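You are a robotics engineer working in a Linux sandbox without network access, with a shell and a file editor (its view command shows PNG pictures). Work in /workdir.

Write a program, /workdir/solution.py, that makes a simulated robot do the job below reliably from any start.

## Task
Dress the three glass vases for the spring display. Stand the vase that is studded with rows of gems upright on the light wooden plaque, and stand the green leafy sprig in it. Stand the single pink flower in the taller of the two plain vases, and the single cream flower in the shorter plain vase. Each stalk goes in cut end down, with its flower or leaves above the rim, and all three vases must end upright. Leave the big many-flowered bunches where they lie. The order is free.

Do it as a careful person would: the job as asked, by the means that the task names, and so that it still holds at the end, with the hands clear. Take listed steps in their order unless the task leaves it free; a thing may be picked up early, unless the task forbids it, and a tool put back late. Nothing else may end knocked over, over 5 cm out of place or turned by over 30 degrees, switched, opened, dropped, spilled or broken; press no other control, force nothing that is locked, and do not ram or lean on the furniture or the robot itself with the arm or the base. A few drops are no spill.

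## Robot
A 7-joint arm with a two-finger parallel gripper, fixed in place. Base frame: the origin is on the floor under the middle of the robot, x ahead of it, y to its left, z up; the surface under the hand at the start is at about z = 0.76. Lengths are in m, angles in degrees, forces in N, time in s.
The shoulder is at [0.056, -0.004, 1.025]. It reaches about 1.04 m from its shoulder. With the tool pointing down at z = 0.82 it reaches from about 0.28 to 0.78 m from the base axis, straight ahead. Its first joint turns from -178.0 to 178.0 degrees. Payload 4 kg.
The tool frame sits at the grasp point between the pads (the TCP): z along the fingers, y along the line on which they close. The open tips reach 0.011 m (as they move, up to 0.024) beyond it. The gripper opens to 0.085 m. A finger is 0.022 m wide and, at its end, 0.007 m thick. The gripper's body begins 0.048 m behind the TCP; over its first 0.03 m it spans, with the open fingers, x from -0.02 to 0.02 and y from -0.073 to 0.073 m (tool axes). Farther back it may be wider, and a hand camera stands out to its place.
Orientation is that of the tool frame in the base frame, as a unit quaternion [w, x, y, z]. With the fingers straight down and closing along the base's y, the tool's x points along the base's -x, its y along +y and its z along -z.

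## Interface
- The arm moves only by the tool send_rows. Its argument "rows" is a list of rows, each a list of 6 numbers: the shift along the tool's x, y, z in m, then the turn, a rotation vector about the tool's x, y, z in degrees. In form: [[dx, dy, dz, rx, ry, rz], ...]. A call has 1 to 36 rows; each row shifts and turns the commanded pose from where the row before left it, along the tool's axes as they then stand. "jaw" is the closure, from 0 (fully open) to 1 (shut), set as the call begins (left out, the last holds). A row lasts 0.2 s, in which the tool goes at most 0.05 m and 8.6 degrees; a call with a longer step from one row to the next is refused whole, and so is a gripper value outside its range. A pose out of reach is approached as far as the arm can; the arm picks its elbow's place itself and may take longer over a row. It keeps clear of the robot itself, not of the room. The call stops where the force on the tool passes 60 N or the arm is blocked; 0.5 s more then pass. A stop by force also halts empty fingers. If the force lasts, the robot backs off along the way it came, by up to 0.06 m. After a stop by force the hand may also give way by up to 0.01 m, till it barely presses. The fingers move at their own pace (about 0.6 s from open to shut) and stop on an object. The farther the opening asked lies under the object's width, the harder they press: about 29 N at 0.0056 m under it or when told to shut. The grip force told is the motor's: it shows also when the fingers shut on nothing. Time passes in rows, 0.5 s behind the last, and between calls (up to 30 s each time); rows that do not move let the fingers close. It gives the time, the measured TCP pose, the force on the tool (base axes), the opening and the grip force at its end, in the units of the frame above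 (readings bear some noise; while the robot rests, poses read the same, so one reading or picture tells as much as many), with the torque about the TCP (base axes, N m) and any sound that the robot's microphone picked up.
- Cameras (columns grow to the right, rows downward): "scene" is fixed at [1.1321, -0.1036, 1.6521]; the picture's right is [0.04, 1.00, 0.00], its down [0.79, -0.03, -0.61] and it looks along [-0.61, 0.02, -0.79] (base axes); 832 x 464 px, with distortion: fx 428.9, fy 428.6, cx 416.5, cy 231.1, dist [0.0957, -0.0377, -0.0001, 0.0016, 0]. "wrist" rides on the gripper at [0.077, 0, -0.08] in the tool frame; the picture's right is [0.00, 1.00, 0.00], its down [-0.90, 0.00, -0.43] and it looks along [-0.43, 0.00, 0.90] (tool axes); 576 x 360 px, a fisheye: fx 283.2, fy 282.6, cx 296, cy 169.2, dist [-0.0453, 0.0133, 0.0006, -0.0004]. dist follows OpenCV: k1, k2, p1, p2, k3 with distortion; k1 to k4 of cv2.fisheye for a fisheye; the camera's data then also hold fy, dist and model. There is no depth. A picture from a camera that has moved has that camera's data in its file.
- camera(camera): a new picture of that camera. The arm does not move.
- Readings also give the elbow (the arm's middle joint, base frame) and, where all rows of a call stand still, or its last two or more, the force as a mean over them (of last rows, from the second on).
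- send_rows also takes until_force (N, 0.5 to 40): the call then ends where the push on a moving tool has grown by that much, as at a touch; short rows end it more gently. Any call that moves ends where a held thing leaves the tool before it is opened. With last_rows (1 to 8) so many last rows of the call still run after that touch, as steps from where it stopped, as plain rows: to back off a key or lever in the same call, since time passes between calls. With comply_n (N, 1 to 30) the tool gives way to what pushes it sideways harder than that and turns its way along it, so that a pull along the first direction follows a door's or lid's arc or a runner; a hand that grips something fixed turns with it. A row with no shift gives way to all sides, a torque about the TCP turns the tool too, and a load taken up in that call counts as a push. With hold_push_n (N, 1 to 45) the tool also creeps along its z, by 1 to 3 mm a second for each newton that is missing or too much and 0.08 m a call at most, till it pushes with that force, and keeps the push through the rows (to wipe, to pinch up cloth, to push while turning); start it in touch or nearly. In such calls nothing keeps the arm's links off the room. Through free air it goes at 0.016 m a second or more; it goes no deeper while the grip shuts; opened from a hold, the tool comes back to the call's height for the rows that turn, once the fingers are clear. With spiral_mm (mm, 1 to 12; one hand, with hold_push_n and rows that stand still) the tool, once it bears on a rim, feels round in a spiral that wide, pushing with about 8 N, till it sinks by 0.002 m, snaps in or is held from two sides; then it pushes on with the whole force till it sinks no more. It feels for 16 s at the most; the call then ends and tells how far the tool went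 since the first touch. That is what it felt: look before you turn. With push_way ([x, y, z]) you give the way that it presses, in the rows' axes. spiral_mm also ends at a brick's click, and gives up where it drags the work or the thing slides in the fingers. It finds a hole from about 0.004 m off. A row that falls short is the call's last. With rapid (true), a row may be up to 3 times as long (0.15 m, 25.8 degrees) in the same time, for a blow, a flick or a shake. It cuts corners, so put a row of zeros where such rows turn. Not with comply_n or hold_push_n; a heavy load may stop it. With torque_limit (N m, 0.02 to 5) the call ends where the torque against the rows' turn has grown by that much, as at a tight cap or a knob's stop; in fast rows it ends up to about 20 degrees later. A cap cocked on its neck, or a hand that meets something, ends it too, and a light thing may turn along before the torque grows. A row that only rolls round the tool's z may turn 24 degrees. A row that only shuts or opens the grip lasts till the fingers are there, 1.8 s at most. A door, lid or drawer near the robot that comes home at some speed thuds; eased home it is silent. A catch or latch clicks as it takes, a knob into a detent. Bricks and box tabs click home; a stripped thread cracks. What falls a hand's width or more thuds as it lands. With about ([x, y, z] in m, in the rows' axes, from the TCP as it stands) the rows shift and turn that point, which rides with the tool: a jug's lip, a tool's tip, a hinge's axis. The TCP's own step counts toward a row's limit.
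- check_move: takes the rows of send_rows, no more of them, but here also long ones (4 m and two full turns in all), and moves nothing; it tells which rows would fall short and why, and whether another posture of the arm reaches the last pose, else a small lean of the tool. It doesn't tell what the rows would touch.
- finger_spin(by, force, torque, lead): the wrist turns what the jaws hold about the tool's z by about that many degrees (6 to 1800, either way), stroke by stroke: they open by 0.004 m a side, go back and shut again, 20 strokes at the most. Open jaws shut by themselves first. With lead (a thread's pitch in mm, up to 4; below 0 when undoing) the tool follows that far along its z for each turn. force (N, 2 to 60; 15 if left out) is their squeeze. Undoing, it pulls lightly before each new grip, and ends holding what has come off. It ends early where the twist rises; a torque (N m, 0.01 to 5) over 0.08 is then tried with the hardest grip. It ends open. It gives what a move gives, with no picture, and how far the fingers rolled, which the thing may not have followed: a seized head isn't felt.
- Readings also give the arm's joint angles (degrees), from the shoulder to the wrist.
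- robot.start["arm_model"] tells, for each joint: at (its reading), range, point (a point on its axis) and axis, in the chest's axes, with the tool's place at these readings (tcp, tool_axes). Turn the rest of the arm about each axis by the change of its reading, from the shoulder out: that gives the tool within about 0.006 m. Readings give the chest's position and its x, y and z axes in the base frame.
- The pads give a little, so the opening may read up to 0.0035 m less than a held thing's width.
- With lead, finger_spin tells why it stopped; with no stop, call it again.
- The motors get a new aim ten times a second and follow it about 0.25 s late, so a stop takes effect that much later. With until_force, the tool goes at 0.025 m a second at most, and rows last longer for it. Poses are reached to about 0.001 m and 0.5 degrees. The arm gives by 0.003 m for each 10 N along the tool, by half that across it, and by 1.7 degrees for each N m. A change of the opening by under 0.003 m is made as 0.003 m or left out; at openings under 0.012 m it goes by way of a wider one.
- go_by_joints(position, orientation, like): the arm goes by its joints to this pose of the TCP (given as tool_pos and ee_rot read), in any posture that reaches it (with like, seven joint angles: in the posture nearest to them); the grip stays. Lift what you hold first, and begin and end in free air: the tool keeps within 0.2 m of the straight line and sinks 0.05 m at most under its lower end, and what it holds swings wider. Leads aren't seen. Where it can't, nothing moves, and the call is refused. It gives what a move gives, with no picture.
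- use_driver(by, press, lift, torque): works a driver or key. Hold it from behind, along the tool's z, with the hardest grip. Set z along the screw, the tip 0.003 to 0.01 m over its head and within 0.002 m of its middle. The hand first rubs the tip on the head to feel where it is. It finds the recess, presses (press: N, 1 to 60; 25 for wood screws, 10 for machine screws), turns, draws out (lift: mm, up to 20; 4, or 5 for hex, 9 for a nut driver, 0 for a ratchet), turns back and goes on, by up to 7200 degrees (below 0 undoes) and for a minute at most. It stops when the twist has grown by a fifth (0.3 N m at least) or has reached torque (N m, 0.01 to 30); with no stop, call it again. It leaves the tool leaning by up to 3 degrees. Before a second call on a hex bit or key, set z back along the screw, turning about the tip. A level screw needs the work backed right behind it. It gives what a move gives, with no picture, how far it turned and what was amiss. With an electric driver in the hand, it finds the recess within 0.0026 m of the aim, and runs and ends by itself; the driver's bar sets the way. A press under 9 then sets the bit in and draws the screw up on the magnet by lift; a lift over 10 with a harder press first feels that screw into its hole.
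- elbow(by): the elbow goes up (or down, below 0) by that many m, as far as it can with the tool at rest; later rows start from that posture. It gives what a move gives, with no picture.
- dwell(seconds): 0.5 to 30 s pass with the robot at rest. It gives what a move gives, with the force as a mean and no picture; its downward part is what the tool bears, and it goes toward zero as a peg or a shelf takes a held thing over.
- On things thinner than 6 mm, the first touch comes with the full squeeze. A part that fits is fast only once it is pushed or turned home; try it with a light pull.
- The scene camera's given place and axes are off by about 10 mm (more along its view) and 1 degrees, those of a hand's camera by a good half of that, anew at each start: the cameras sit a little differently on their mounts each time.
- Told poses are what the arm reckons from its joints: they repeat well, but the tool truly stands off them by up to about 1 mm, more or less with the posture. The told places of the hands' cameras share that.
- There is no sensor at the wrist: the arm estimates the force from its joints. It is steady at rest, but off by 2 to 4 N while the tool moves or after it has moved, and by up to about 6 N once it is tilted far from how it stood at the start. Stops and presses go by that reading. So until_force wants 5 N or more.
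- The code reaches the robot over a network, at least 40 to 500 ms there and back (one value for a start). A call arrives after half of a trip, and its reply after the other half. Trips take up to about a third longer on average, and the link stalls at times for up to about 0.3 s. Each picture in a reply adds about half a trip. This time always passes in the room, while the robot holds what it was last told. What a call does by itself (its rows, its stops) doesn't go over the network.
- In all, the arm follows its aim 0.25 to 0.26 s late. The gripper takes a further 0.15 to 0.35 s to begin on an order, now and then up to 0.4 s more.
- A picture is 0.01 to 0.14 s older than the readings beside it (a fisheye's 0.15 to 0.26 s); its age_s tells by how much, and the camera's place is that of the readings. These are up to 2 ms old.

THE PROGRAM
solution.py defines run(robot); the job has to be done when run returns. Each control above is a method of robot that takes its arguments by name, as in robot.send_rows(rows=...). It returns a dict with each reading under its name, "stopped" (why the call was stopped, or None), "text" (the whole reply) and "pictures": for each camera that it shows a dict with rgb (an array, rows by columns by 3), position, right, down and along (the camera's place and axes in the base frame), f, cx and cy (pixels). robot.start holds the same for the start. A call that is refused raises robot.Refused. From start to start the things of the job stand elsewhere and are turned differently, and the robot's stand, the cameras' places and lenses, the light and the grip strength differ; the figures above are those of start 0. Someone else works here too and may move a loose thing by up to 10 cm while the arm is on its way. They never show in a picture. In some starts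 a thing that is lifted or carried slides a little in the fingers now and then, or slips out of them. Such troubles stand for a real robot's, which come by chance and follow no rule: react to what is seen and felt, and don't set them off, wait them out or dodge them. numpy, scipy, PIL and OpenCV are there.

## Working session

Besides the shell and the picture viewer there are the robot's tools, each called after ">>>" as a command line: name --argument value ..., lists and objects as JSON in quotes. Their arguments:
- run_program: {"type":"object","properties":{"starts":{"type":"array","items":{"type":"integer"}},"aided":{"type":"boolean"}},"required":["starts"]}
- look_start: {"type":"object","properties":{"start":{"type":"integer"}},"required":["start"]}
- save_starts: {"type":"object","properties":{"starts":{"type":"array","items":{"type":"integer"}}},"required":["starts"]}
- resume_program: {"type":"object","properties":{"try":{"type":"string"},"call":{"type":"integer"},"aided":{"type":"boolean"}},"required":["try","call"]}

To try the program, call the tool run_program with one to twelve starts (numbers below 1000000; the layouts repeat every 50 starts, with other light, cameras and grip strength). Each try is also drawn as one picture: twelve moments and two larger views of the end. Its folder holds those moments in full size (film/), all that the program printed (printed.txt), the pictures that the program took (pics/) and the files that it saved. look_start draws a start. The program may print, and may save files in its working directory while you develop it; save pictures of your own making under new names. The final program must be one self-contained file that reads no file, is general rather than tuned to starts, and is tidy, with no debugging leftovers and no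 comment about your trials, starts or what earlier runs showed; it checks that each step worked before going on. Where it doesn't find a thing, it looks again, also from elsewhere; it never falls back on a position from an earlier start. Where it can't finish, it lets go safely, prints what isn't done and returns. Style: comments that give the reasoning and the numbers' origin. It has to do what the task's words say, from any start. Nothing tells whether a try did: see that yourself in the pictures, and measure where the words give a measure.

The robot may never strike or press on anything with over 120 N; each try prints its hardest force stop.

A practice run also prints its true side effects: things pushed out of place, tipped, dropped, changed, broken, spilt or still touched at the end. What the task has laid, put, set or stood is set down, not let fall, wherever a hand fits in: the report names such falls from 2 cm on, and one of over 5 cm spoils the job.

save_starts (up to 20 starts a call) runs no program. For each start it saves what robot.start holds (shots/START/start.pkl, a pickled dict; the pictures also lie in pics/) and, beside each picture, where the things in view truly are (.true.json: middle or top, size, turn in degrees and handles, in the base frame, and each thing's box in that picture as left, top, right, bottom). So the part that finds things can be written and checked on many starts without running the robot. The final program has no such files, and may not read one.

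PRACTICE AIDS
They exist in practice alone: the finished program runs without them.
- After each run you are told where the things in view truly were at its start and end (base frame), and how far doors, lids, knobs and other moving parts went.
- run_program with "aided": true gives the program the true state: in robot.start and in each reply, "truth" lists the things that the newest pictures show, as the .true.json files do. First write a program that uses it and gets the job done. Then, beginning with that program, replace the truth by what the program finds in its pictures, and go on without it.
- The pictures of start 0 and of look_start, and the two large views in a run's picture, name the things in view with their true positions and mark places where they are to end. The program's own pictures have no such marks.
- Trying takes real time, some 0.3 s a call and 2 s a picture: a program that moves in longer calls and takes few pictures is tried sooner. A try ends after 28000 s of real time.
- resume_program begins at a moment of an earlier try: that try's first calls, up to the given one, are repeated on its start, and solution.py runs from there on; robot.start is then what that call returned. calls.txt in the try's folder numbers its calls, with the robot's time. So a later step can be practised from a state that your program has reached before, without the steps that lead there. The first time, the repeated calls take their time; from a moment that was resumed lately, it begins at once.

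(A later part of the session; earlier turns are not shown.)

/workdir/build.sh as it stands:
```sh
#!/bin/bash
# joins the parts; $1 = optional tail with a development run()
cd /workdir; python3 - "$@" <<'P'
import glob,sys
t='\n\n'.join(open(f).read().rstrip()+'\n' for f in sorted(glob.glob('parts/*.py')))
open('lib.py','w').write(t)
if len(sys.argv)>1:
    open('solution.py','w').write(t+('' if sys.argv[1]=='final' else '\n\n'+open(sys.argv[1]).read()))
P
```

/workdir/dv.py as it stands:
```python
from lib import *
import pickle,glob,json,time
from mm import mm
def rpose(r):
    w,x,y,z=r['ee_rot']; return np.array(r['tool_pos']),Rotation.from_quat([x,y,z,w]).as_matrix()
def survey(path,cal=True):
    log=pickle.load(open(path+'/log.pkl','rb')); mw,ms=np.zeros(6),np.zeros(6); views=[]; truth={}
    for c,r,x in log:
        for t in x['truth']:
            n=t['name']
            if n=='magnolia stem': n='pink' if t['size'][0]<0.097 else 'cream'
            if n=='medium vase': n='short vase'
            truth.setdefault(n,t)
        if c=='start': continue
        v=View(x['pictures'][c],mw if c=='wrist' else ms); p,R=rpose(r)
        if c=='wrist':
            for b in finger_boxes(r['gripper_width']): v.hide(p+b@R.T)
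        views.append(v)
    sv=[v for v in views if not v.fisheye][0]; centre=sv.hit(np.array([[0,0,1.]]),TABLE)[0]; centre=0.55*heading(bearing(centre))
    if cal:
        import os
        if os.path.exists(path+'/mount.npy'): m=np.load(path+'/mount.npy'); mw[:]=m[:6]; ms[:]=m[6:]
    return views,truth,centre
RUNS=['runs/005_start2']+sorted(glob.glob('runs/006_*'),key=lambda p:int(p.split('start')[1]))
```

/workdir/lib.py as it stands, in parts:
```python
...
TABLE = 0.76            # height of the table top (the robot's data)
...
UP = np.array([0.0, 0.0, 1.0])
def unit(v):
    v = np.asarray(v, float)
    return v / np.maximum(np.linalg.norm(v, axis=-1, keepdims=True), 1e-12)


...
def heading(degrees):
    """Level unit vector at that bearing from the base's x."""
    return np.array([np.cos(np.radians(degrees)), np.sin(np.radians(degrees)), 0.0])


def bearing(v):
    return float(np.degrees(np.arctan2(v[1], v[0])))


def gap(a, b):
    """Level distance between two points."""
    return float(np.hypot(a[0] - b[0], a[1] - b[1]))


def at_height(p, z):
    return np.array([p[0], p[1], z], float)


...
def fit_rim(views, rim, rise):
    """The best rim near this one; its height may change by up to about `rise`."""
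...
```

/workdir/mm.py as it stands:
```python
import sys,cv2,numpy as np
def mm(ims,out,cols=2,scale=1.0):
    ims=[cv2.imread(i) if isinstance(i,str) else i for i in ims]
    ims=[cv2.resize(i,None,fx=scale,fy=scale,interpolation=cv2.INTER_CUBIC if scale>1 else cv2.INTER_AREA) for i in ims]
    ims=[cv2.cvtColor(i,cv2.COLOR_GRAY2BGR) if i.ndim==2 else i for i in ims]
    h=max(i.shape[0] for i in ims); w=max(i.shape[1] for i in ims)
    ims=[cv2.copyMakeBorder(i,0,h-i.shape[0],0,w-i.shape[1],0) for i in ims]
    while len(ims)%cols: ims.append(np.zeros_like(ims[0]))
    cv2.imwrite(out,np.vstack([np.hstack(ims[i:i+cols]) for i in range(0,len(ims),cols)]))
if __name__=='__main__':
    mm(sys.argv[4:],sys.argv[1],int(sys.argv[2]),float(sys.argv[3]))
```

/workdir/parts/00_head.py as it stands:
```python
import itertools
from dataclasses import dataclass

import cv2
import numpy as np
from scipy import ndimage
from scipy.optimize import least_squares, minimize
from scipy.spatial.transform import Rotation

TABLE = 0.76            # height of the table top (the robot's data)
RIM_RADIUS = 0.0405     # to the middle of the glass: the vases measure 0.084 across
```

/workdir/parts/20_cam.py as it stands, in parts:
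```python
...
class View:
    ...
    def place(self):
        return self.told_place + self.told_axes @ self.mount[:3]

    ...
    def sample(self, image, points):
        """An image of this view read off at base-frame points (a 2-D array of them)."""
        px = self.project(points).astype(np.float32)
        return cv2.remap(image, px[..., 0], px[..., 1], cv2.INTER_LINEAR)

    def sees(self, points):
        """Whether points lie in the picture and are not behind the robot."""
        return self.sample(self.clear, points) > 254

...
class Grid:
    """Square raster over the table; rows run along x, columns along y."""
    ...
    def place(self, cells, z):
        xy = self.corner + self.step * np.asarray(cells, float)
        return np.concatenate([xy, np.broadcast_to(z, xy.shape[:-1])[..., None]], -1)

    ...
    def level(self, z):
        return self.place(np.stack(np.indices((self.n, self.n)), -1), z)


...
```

View /workdir/v/a.png

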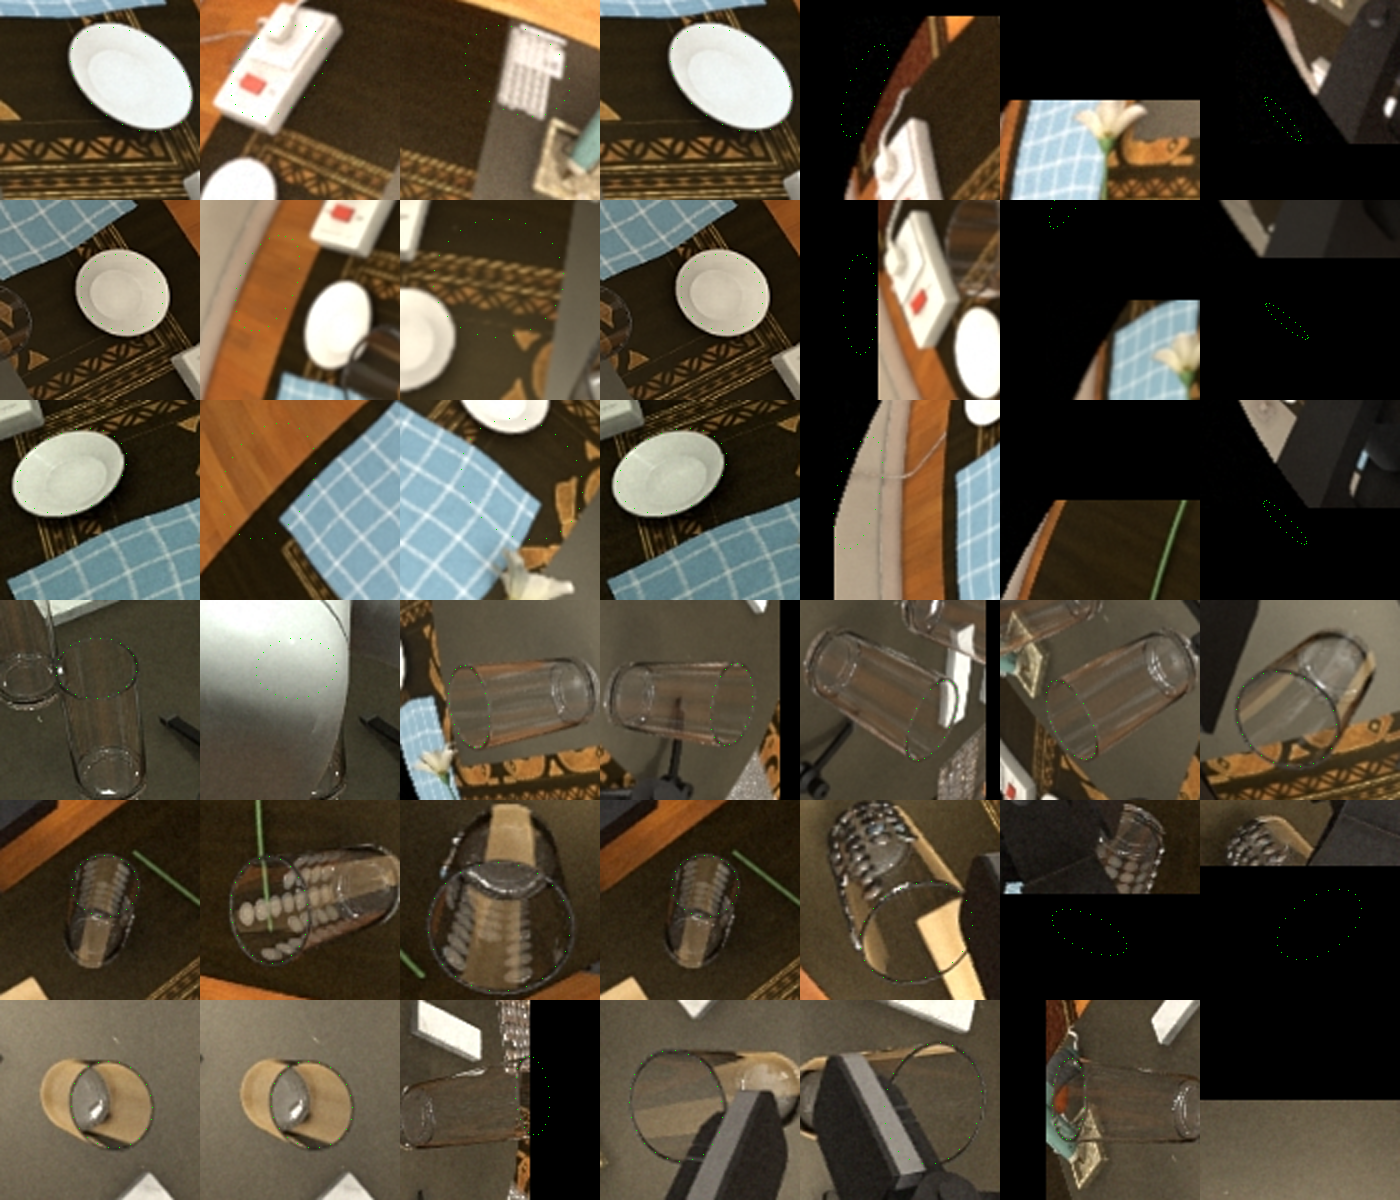

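```bash
cd /workdir; cat > t4.py <<'E'
from dv import *
H={'jewelled vase':0.945,'tall vase':0.986,'short vase':0.951}
ims=[];mos=[]
for path in (RUNS[0],RUNS[1],RUNS[5],RUNS[7]):
    views,truth,centre=survey(path)
    for n in H:
        p=truth[n].get('centre',truth[n].get('top')); v=fit_rim(views,at_height(p,H[n]-0.002),0.006)
        th,z=np.meshgrid(np.linspace(0,2*np.pi,176,endpoint=False),np.arange(0.175,0.0,-0.0015))
        r=0.038+0.005*z/0.185
        P=np.stack([v.rim[0]+r*np.cos(th),v.rim[1]+r*np.sin(th),TABLE+z],-1); N=np.stack([np.cos(th),np.sin(th),0*th],-1)
        acc=0;w=0
        for vw in views:
            face=np.abs((unit(vw.place-P)*N).sum(-1)); wt=vw.sees(P)*face**2*(vw.lens['f']/np.linalg.norm(vw.place-P,axis=2))**2
            acc=acc+wt[...,None]*vw.sample(vw.rgb,P); w=w+wt
        ims.append((np.clip(acc/(w[...,None]+1e-6)*1.5,0,255)).astype(np.uint8)[:,:,::-1])
    g=Grid(centre,0.7,0.002); L=g.level(TABLE+0.012)
    st=[np.where((v.sees(L)&(unit(v.place-L)[...,2]>0.6))[...,None],v.sample(v.rgb,L).astype(np.float32),np.nan) for v in views if v.fisheye]
    import warnings; warnings.simplefilter('ignore')
    mos.append(np.nan_to_num(np.nanmedian(st,0)).astype(np.uint8)[:,:,::-1])
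mm(ims,'v/a.png',6,1.3); mm(mos[:2],'v/b.png',2)
E
python3 t4.py
```

```text
(no output)
```

View /workdir/v/a.png

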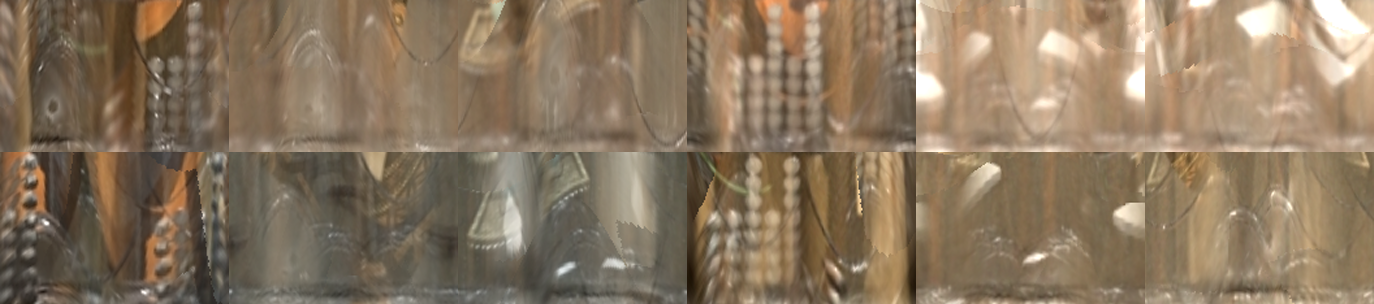

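View /workdir/v/b.png

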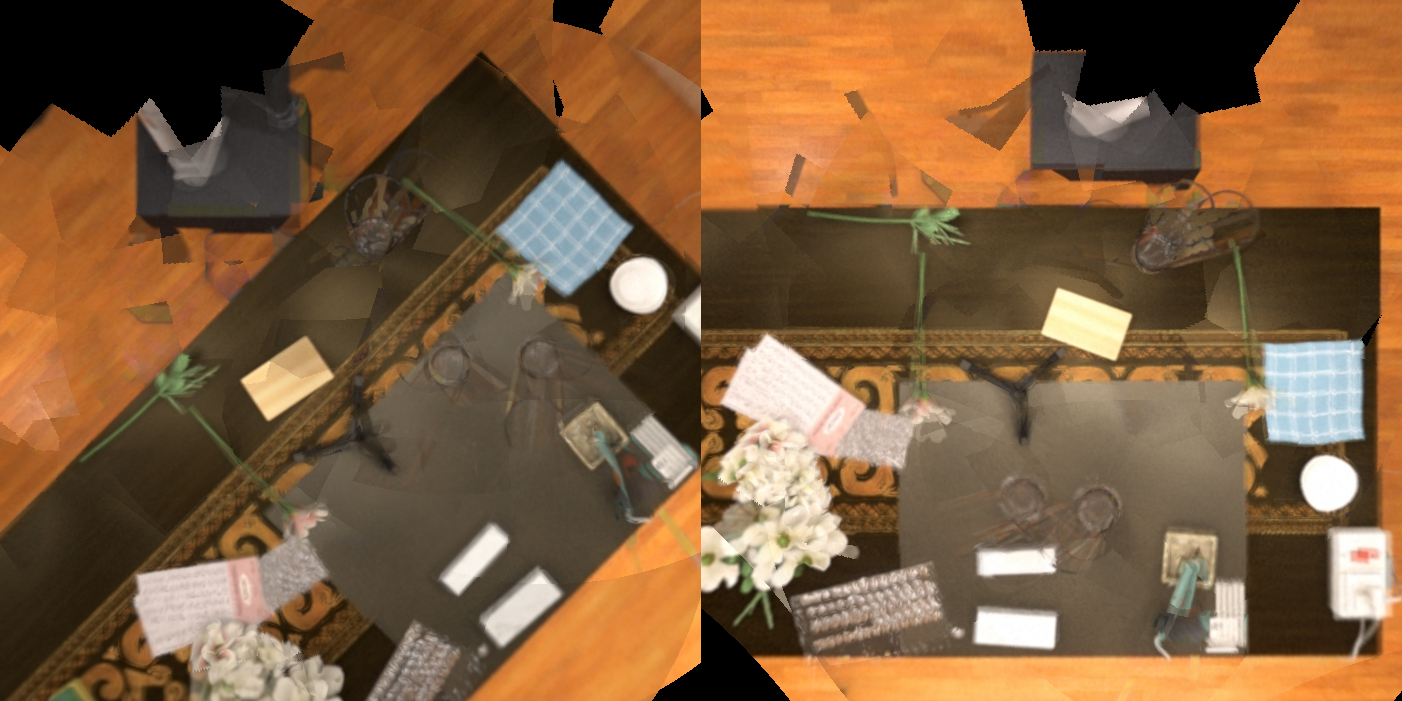

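```bash
cd /workdir; cat > t5.py <<'E'
from dv import *
def green(v):
    c=cv2.GaussianBlur(v.rgb.astype(np.float32),(0,0),0.7)+15
    g=np.log(c[...,1]/np.maximum(c[...,0],c[...,2]))
    base=np.percentile(g[v.clear>0],92)
    print(round(base,2),round(np.percentile(g[v.clear>0],99.7),2),end='; ')
    return np.clip(g-base,0,1)
ims=[]
for path in (RUNS[0],RUNS[1],RUNS[5],RUNS[11]):
    views,truth,centre=survey(path); views=views[:5]+views[6:]
    g=Grid(centre,0.7,0.003); G=[green(v) for v in views]; print()
    out=[]
    for z in (0.764,0.772,0.78,0.788,0.796):
        L=g.level(TABLE+z-0.76); w=[v.sees(L)*unit(v.place-L)[...,2]**2/((v.place-L)**2).sum(-1)*v.lens['f'] for v in views]
        out.append(sum(a*v.sample(x,L) for a,v,x in zip(w,views,G))/(sum(w)+1))
    ims.append(np.clip(np.max(out,0)*1200,0,255).astype(np.uint8))
mm(ims,'v/a.png',4,0.85)
ims=[]
views,truth,centre=survey(RUNS[4])
for n in ('green sprig','pink','cream'):
    p=np.array(truth[n]['centre']); g=Grid(p,0.2,0.001); L=g.level(0.785)
    v=max([v for v in views if not v.fisheye][:1],key=lambda v:v.sees(L).mean()/np.linalg.norm(v.place-p))
    ims.append(v.sample(v.rgb,L)[:,:,::-1])
mm(ims,'v/b.png',3,1.2)
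E
python3 t5.py
```

```text
-0.05 0.15; -0.04 0.13; -0.07 0.16; -0.06 0.13; -0.05 0.04; -0.06 0.09; -0.06 0.09; -0.07 0.12; -0.07 0.31; 
-0.07 0.13; -0.02 0.22; -0.05 0.14; -0.05 0.11; -0.07 0.08; -0.05 0.09; -0.06 0.1; -0.05 0.16; -0.07 0.34; 
-0.0 0.27; -0.03 0.17; -0.04 0.27; 0.0 0.24; -0.01 0.14; 0.01 0.08; 0.02 0.05; 0.02 0.19; 0.01 0.26; 
-0.03 0.19; 0.02 0.21; -0.04 0.2; -0.05 0.18; -0.02 0.1; -0.05 0.09; -0.05 0.1; -0.03 0.17; -0.03 0.34; 
```

View /workdir/v/a.png

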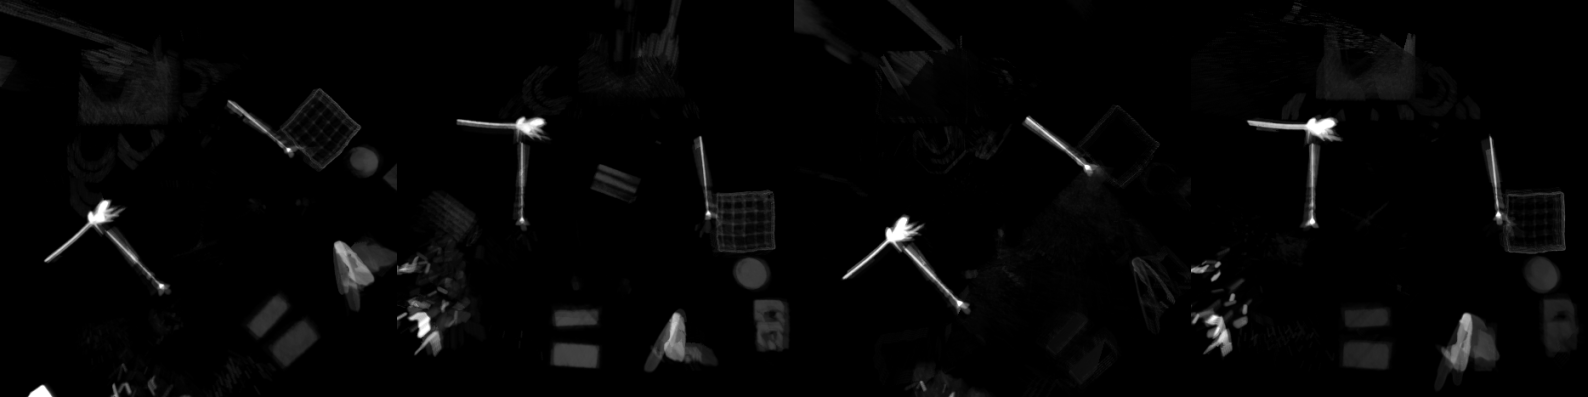

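View /workdir/v/b.png

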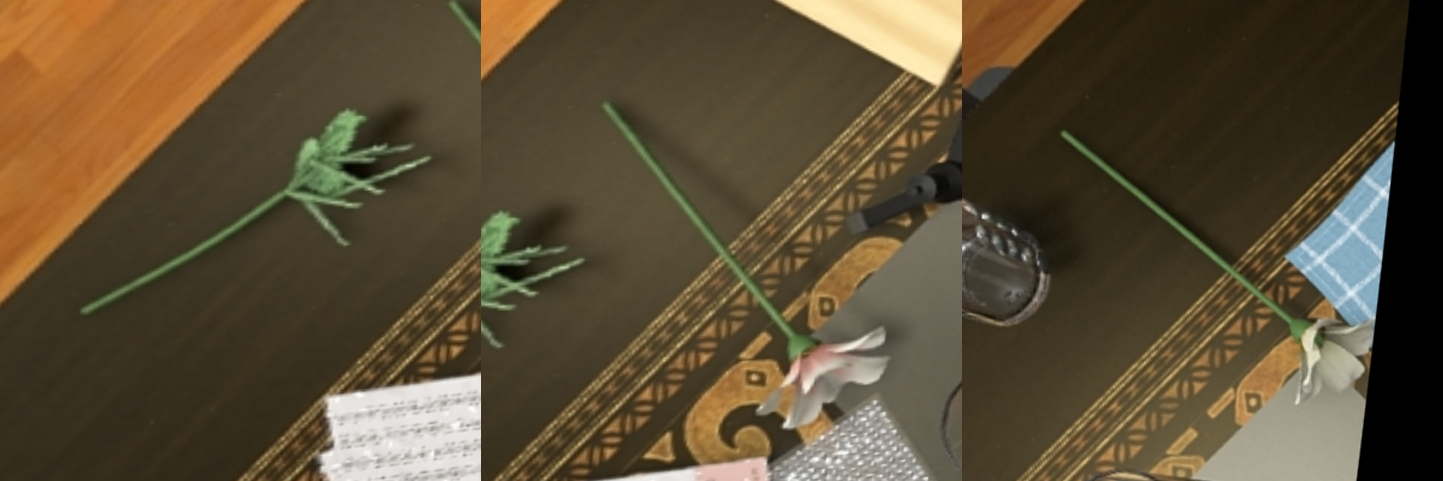

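```bash
cd /workdir; cat >> parts/30_vases.py <<'E'


def gem_rows(views, vase):
    """How strongly the wall is beaded from foot to rim, and the bearing of the beaded side.
    Plain glass only has streaks along its height; what shows through it differs by view."""
    angle, z = np.meshgrid(np.arange(0, 360, 3.0), np.arange(0.025, 0.105, 0.0015))
    out = np.stack([np.cos(np.radians(angle)), np.sin(np.radians(angle)), 0 * z], -1)
    wall = at_height(vase.rim, TABLE) + out * (0.038 + 0.027 * z)[..., None] + z[..., None] * UP
    total, weights = 0, 1e-9
    for view in views:
        grey = np.log(view.sample(cv2.cvtColor(view.rgb, cv2.COLOR_RGB2GRAY), wall) + np.float32(30))
        ripple = np.clip(grey - ndimage.gaussian_filter1d(grey, 4, axis=0), -0.15, 0.15)
        ray = view.place - wall
        weight = view.sees(wall) * (view.lens["f"] * (ray * out).sum(-1) / (ray * ray).sum(-1))**2
        total, weights = total + weight * ripple, weights + weight
    ripple = total / (weights + 1e5)                  # 1e5: the weight of one middling view
    waves = np.exp(2j * np.pi * z[:, 0] / np.arange(0.012, 0.019, 0.0005)[:, None])    # gem pitches
    beads = np.abs(waves @ ripple) / len(z)
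    beads = beads[np.sort(beads, 1)[:, -20:].mean(1).argmax()]
    return float(np.sort(beads)[-20:].mean()), bearing(beads**2 @ out[0])
E
cat > parts/32_plaque.py <<'E'
# ---------------------------------------------------------------- finding the plaque

def blend(views, image_of, points):
    """Mean over the views of an image made from each, at these points; near and steep views count most."""
    total, weights = 0, 0
    for view in views:
        ray = view.place - points
        distance = np.linalg.norm(ray, axis=-1)
        weight = view.sees(points) * view.lens["f"] * np.maximum(ray[..., 2], 0) / distance**2
        total, weights = total + weight * view.sample(image_of(view), points), weights + weight
    return (total / (weights + 20)).astype(np.float32)      # a usual view weighs about 400


def cached(make):
    """Keeps the image that is made from a view with that view."""
    def image_of(view):
        if make not in view.cache:
            view.cache[make] = make(view).astype(np.float32)
        return view.cache[make]
    return image_of


def log_colours(view):
    return np.log(cv2.GaussianBlur(view.rgb.astype(np.float32), (0, 0), 0.7) + 15).transpose(2, 0, 1)


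def ramp(x, low, high):
    return np.clip((x - low) / (high - low), 0, 1)


@cached
def wood(view):
    """Light wood: bright and yellowish. The floor and the cloth's gold are redder, the marble is white."""
    r, g, b = log_colours(view)
    return ramp(g, np.log(105), np.log(140)) * ramp(g - r, -0.34, -0.24) * ramp(g - b, 0.05, 0.16)


def find_plaque(views, centre, half):
    """Middle and bearing of the best plaque-sized patch of light wood, and how well it fits (0 to 1)."""
    angles, result = np.arange(0, 180, 6.0), None
    for step in (0.005, 0.0015):
        grid = Grid(centre, half + 0.11, step)
        flat = blend(views, wood, grid.level(TABLE + PLAQUE[2]))
        k = int(0.11 / step)
        offsets = np.stack([*np.mgrid[-k:k + 1, -k:k + 1] * step, np.zeros((2 * k + 1,) * 2)], -1)
        fits = []
        for angle in angles:
            beyond = np.maximum(np.abs(offsets @ heading(angle)) - PLAQUE[0] / 2,
                                np.abs(offsets @ heading(angle + 90)) - PLAQUE[1] / 2)
            inside, around = beyond < 0, (beyond >= 0) & (beyond < 0.015)
            fits.append(cv2.filter2D(flat, -1, inside / inside.sum() - around / around.sum())[k:-k, k:-k])
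        a, i, j = np.unravel_index(np.argmax(fits), np.shape(fits))
        result = grid.place([i + k, j + k], TABLE + PLAQUE[2]), float(angles[a]), float(fits[a][i, j])
        centre, half, angles = result[0], 0.01, result[1] + np.arange(-6, 7, 2.0)
    return result
E
cat > parts/34_stems.py <<'E'
# ---------------------------------------------------------------- finding the stems

@dataclass
class Stem:
    kind: str               # "pink", "cream" or "sprig"
    stalk: np.ndarray       # points of the bare stalk, STALK_STEP apart, from the cut end on
    score: float

    def at(self, length):
        """Point of the stalk that far from the cut end, and the stalk's way there."""
        i = int(np.clip(round(length / STALK_STEP), 1, len(self.stalk) - 1))
        return self.stalk[i], unit(self.stalk[i] - self.stalk[i - 1])

    @property
    def length(self):
        return STALK_STEP * (len(self.stalk) - 1)


@cached
def green(view):
    """Green above both red and blue, counted from the picture's own greys to undo its colour cast."""
    r, g, b = log_colours(view)
    excess = g - np.maximum(r, b)
    return np.clip(excess - min(np.percentile(excess[view.clear > 0], 88), 0.05), 0, 0.4)


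@cached
def pale(view):
    """Petals: light and with little colour."""
    r, g, b = log_colours(view)
    return ramp(g, np.log(85), np.log(125)) * ramp(b - r, -0.65, -0.45) * ramp(r - b, -0.15, -0.05)


@cached
def rosy(view):
    """Pink has less green than lies halfway between its red and blue; cream has more."""
    r, g, b = log_colours(view)
    return pale(view) * np.clip(r + b - 2 * g, -0.3, 0.3)


def stalk_seeds(views, centre, half, count):
    """Point and bearing of the clearest 0.12 m pieces of thin green line, low over the table."""
    grid = Grid(centre, half, 0.003)
    heights = TABLE + np.array([0.005, 0.015, 0.025, 0.035])
    disc = cv2.getStructuringElement(cv2.MORPH_ELLIPSE, (7, 7))
    thin = np.array([cv2.morphologyEx(blend(views, green, grid.level(z)), cv2.MORPH_TOPHAT, disc) for z in heights])
    offsets = np.stack([*np.mgrid[-22:23, -22:23] * grid.step, np.zeros((45, 45))], -1)
    angles, lines = np.arange(0, 180, 5.0), []
    for angle in angles:
        across = offsets @ heading(angle + 90) / 0.002
        bar = (np.abs(offsets @ heading(angle)) < 0.06) * np.exp(-0.5 * across**2)
        sides = (np.abs(offsets @ heading(angle)) < 0.06) * np.exp(-0.5 * (np.abs(across) - 7)**2)
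        lines.append([cv2.filter2D(np.minimum(flat, 0.15), -1, bar / bar.sum() - sides / sides.sum()) for flat in thin])
    lines = np.array(lines)
    best, level, seeds = lines.max((0, 1)), grid.level(0.0), []
    while len(seeds) < count and best.max() > 0.025:
        i, j = np.unravel_index(best.argmax(), best.shape)
        a, h = np.unravel_index(lines[..., i, j].argmax(), lines.shape[:2])
        seeds.append((at_height(level[i, j], heights[h]), angles[a]))
        off = level - level[i, j]
        best[(np.abs(off @ heading(angles[a])) < 0.16) & (np.abs(off @ heading(angles[a] + 90)) < 0.025)] = 0
    return seeds


def trace_stalk(views, seed, angle):
    """Follow a stalk both ways from a seed. It is a parabola in plan and in height; each view
    shows it a little aside, and least squares turns that into its place and height.
    Returns the curve, which runs on beyond the ends, the ends' indices, and its contrast."""
    ahead, aside = heading(angle), heading(angle + 90)
    s, t = np.arange(-0.40, 0.40, STALK_STEP), np.arange(-0.016, 0.0161, 0.001)
    powers = np.column_stack([s**0, s / 0.1, (s / 0.1)**2])
    ridge = np.exp(-0.5 * (np.arange(-9, 10) / 3)**2) * (1 - (np.arange(-9, 10) / 3)**2)
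    stiffness = np.diag([0, 0, 0.05, 0.02, 0.03, 0.6])     # weak pull toward straight and level
    shape, middle = np.zeros(6), len(s) // 2
    first, last = middle - 25, middle + 25
    for _ in range(7):
        curve = seed + np.outer(s, ahead) + np.outer(powers @ shape[:3], aside) + np.outer(powers @ shape[3:], UP)
        strip = curve[:, None] + t[:, None] * aside
        rows, targets = [stiffness], [-stiffness @ shape]
        for view in views:
            response = ndimage.convolve1d(view.sample(green(view), strip), ridge, axis=1)[first:last, 6:-6]
            ray = curve[first:last] - view.place
            offset, slant = t[6:-6][response.argmax(1)], (ray @ aside) / np.minimum(ray[:, 2], -0.05)
            weight = (view.sees(strip)[first:last].all(1) * np.clip(response.max(1), 0, 0.5)
                      / (1 + (offset / 0.005)**2) / (1 + slant**2))[:, None]
            rows.append(weight * np.hstack([powers[first:last], -slant[:, None] * powers[first:last]]))
            targets.append(weight[:, 0] * offset)
        shape += np.linalg.lstsq(np.vstack(rows), np.concatenate(targets), rcond=None)[0]
        flat = blend(views, green, strip)
        bare = flat[:, 14:19].mean(1) - np.maximum(flat[:, 6:10].mean(1), flat[:, 23:27].mean(1))
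        contrast = float(np.median(bare[first:last]))
        gain = np.minimum(bare / max(contrast, 0.01), 0.8) - 0.35
        first = max(middle - int(np.cumsum(gain[middle::-1]).argmax()), first - 25, 60)
        last = min(middle + int(np.cumsum(gain[middle:]).argmax()), last + 25, len(s) - 61)
        if last - first < 30:
            break
    return curve, first, last, contrast


def crown(views, curve, end):
    """What lies beyond index `end` of a curve: a thickening (calyx or fork), petals, leaves,
    the petals' pinkness, and more petals around them than a single flower has."""
    ahead = unit(curve[end] - curve[end - 10])
    aside = unit(np.cross(UP, ahead))

    def patch(image_of, near, far, half, rise=0.0):
        s, t = np.meshgrid(np.arange(near, far, 0.002), np.arange(-half, half + 0.001, 0.002))
        return blend(views, image_of, curve[end] + s[..., None] * ahead + t[..., None] * aside + rise * UP)

    return dict(thick=(patch(green, 0.002, 0.022, 0.012) > 0.06).mean(),
                petals=patch(pale, 0.03, 0.06, 0.02, 0.015).mean(),
                leaves=(patch(green, 0.03, 0.10, 0.03, 0.005) > 0.08).mean(),
                pink=np.percentile(patch(rosy, 0.02, 0.055, 0.02, 0.015), 85),
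                bunch=patch(pale, 0.0, 0.16, 0.09, 0.03).mean())
E
echo "PLAQUE = (0.16, 0.10, 0.014)
STALK_STEP = 0.002" >> parts/00_head.py
./build.sh; cat > t6.py <<'E'
from dv import *
import sys
H={'jewelled vase':0.945,'tall vase':0.986,'short vase':0.951}
for path in RUNS:
    views,truth,centre=survey(path); t=time.time(); views=views[:5]+views[6:]
    s=path[9:]
    for n in H:
        p=truth[n].get('centre',truth[n].get('top')); v=fit_rim(views,at_height(p,H[n]-0.002),0.006)
        g,a=gem_rows(views,v); s+=' %s %.3f'%(n[:4],g)+(' (%d)'%((a-truth[n]['yaw'])%360) if n[0]=='j' else '')
    p,a,f=find_plaque(views,centre,0.45); T=truth['wooden plaque']
    print(s,'plaque',np.round((p-T['centre'])[:2]*1e3,1),(a-T['yaw']+90)%180-90,round(f,2),round(time.time()-t,1))
    if path in RUNS[:4]:
      t=time.time()
      for seed,a in stalk_seeds(views,centre,0.6,7):
        c,i,j,con=trace_stalk(views,seed,a)
        if j-i<60: continue
        f=lambda d:' '.join('%.2f'%x for x in d.values())
        print('    ',np.round(c[i],3),np.round(c[j],3),round((j-i)*0.002,3),round(con,2),'|',f(crown(views,c[::-1],len(c)-1-i)),'|',f(crown(views,c,j)))
      print(time.time()-t)
E
python3 t6.py
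```

```text
start2 jewe 0.008 (87) tall 0.003 shor 0.005 plaque [-1.1  0.6] 0.0 0.92 0.8
     [ 0.672 -0.226  0.765] [ 0.534 -0.063  0.772] 0.214 0.17 | 0.00 0.00 0.00 0.00 0.00 | 1.00 0.82 0.68 -0.14 0.22
     [ 0.565 -0.007  0.763] [0.76  0.188 0.799] 0.276 0.14 | 0.00 0.75 0.74 -0.05 0.22 | 0.21 0.86 0.00 0.06 0.55
     [0.103 0.422 0.762] [0.282 0.64  0.798] 0.282 0.14 | 0.00 0.01 0.00 0.00 0.01 | 0.05 0.73 0.00 -0.04 0.39
     [ 0.566 -0.006  0.762] [0.76  0.188 0.799] 0.274 0.13 | 0.02 0.73 0.75 -0.04 0.22 | 0.23 0.87 0.00 0.07 0.55
     [0.104 0.421 0.761] [0.282 0.64  0.798] 0.282 0.14 | 0.00 0.01 0.00 0.00 0.01 | 0.05 0.74 0.00 -0.04 0.39
     [0.063 0.747 0.764] [0.2   0.888 0.763] 0.196 0.04 | 0.05 0.00 0.00 0.00 0.00 | 0.04 0.00 0.00 0.00 0.19
2.9185378551483154
start0 jewe 0.013 (128) tall 0.007 shor 0.007 plaque [-0.1 -1.1] 0.0 0.7 0.7
     [ 0.265 -0.586  0.762] [ 0.282 -0.374  0.769] 0.212 0.16 | 0.00 0.00 0.00 0.00 0.00 | 1.00 0.81 0.63 -0.14 0.26
     [0.32  0.272 0.762] [0.597 0.301 0.798] 0.278 0.14 | 0.00 0.01 0.00 0.00 0.04 | 0.26 0.78 0.00 -0.04 0.45
     [ 0.343 -0.356  0.763] [ 0.619 -0.357  0.799] 0.276 0.13 | 0.00 0.81 0.66 -0.07 0.28 | 0.20 0.95 0.00 0.04 0.82
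     [ 0.343 -0.356  0.762] [ 0.619 -0.357  0.799] 0.276 0.13 | 0.00 0.79 0.68 -0.07 0.29 | 0.20 0.95 0.00 0.04 0.82
     [0.321 0.273 0.76 ] [0.597 0.301 0.798] 0.278 0.13 | 0.00 0.01 0.00 0.00 0.04 | 0.25 0.78 0.00 -0.04 0.45
2.832108497619629
start3 jewe 0.005 (80) tall 0.005 shor 0.008 plaque [ 2.  -1.8] 0.0 0.83 0.8
     [ 0.397 -0.649  0.768] [ 0.45  -0.448  0.762] 0.208 0.17 | 1.00 0.73 0.73 -0.08 0.22 | 0.00 0.02 0.08 -0.00 0.07
     [ 0.345 -0.357  0.762] [ 0.621 -0.357  0.799] 0.276 0.15 | 0.00 0.25 0.00 -0.05 0.12 | 0.22 0.94 0.00 0.02 0.70
     [0.323 0.273 0.76 ] [0.6   0.301 0.8  ] 0.278 0.12 | 0.00 0.00 0.00 0.00 0.00 | 0.22 0.70 0.00 -0.05 0.35
     [ 0.345 -0.356  0.762] [ 0.621 -0.357  0.8  ] 0.276 0.15 | 0.00 0.25 0.00 -0.05 0.12 | 0.22 0.94 0.00 0.02 0.70
     [0.323 0.274 0.755] [0.601 0.301 0.799] 0.278 0.14 | 0.02 0.00 0.00 0.00 0.00 | 0.17 0.67 0.00 -0.05 0.35
2.888704776763916
start4 jewe 0.009 (88) tall 0.008 shor 0.007 plaque [-1.2  0. ] -1.0 0.9 0.8
     [ 0.637 -0.192  0.763] [ 0.5  -0.03  0.77] 0.212 0.16 | 0.00 0.00 0.00 0.00 0.01 | 1.00 0.81 0.69 -0.15 0.26
     [0.07  0.456 0.76 ] [0.248 0.675 0.796] 0.282 0.15 | 0.00 0.17 0.00 -0.03 0.09 | 0.15 0.59 0.00 -0.03 0.29
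     [0.53  0.027 0.761] [0.726 0.221 0.799] 0.276 0.14 | 0.00 0.73 0.71 -0.07 0.23 | 0.25 0.95 0.00 0.02 0.62
     [0.53  0.028 0.761] [0.727 0.222 0.798] 0.276 0.14 | 0.00 0.74 0.75 -0.07 0.23 | 0.22 0.94 0.00 0.01 0.62
     [0.071 0.456 0.758] [0.25  0.676 0.795] 0.284 0.14 | 0.00 0.17 0.00 -0.03 0.10 | 0.06 0.56 0.00 -0.03 0.29
     [0.03  0.78  0.763] [0.158 0.911 0.763] 0.184 0.05 | 0.01 0.00 0.00 0.00 0.00 | 0.09 0.00 0.00 0.00 0.21
3.0025272369384766
start8 jewe 0.011 (130) tall 0.007 shor 0.006 plaque [ 0.9 -0.5] 0.0 0.82 0.7
start10 jewe 0.013 (168) tall 0.008 shor 0.011 plaque [-1.6  0.7] 0.0 0.94 0.7
start11 jewe 0.016 (97) tall 0.007 shor 0.009 plaque [-1.7 -0.5] 0.0 0.89 0.7
start14 jewe 0.011 (149) tall 0.008 shor 0.007 plaque [ 1.2 -0.3] -1.0 0.89 0.7
start21 jewe 0.015 (143) tall 0.006 shor 0.009 plaque [-0.  -0.2] 0.0 0.8 0.8
start24 jewe 0.013 (44) tall 0.008 shor 0.011 plaque [-0.9 -0.5] 1.0 0.93 0.7
start30 jewe 0.012 (92) tall 0.008 shor 0.005 plaque [ 1.2 -2.4] 1.0 0.87 0.7
start33 jewe 0.010 (137) tall 0.010 shor 0.007 plaque [-1.4  0.1] 1.0 0.89 0.7
```

```bash
cd /workdir; ls parts; cat > t7.py <<'E'
from dv import *
ims=[]
for path in (RUNS[1],RUNS[2],RUNS[6],RUNS[11]):
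    views,truth,centre=survey(path); views=views[:5]+views[6:]
    p=truth['jewelled vase']['centre']; v=fit_rim(views,at_height(p,0.943),0.006)
    th,z=np.meshgrid(np.linspace(0,2*np.pi,250,endpoint=False)+np.radians(truth['jewelled vase']['yaw']-70),np.arange(0.185,0.0,-0.001))
    r=0.038+0.027*z
    P=np.stack([v.rim[0]+r*np.cos(th),v.rim[1]+r*np.sin(th),TABLE+z],-1)
    o=sorted(views,key=lambda w:-w.sees(P).mean()*w.lens['f']*gap(w.place,p)/np.linalg.norm(w.place-p)**2)
    for w in o[:5]: ims.append(np.clip(w.sample(w.rgb,P)[:,:,::-1]*1.5,0,255).astype(np.uint8))
mm(ims,'v/a.png',5,1.2)
E
python3 t7.py
```

```text
00_head.py
10_geom.py
20_cam.py
30_vases.py
32_plaque.py
34_stems.py
40_kin.py
45_body.py
```

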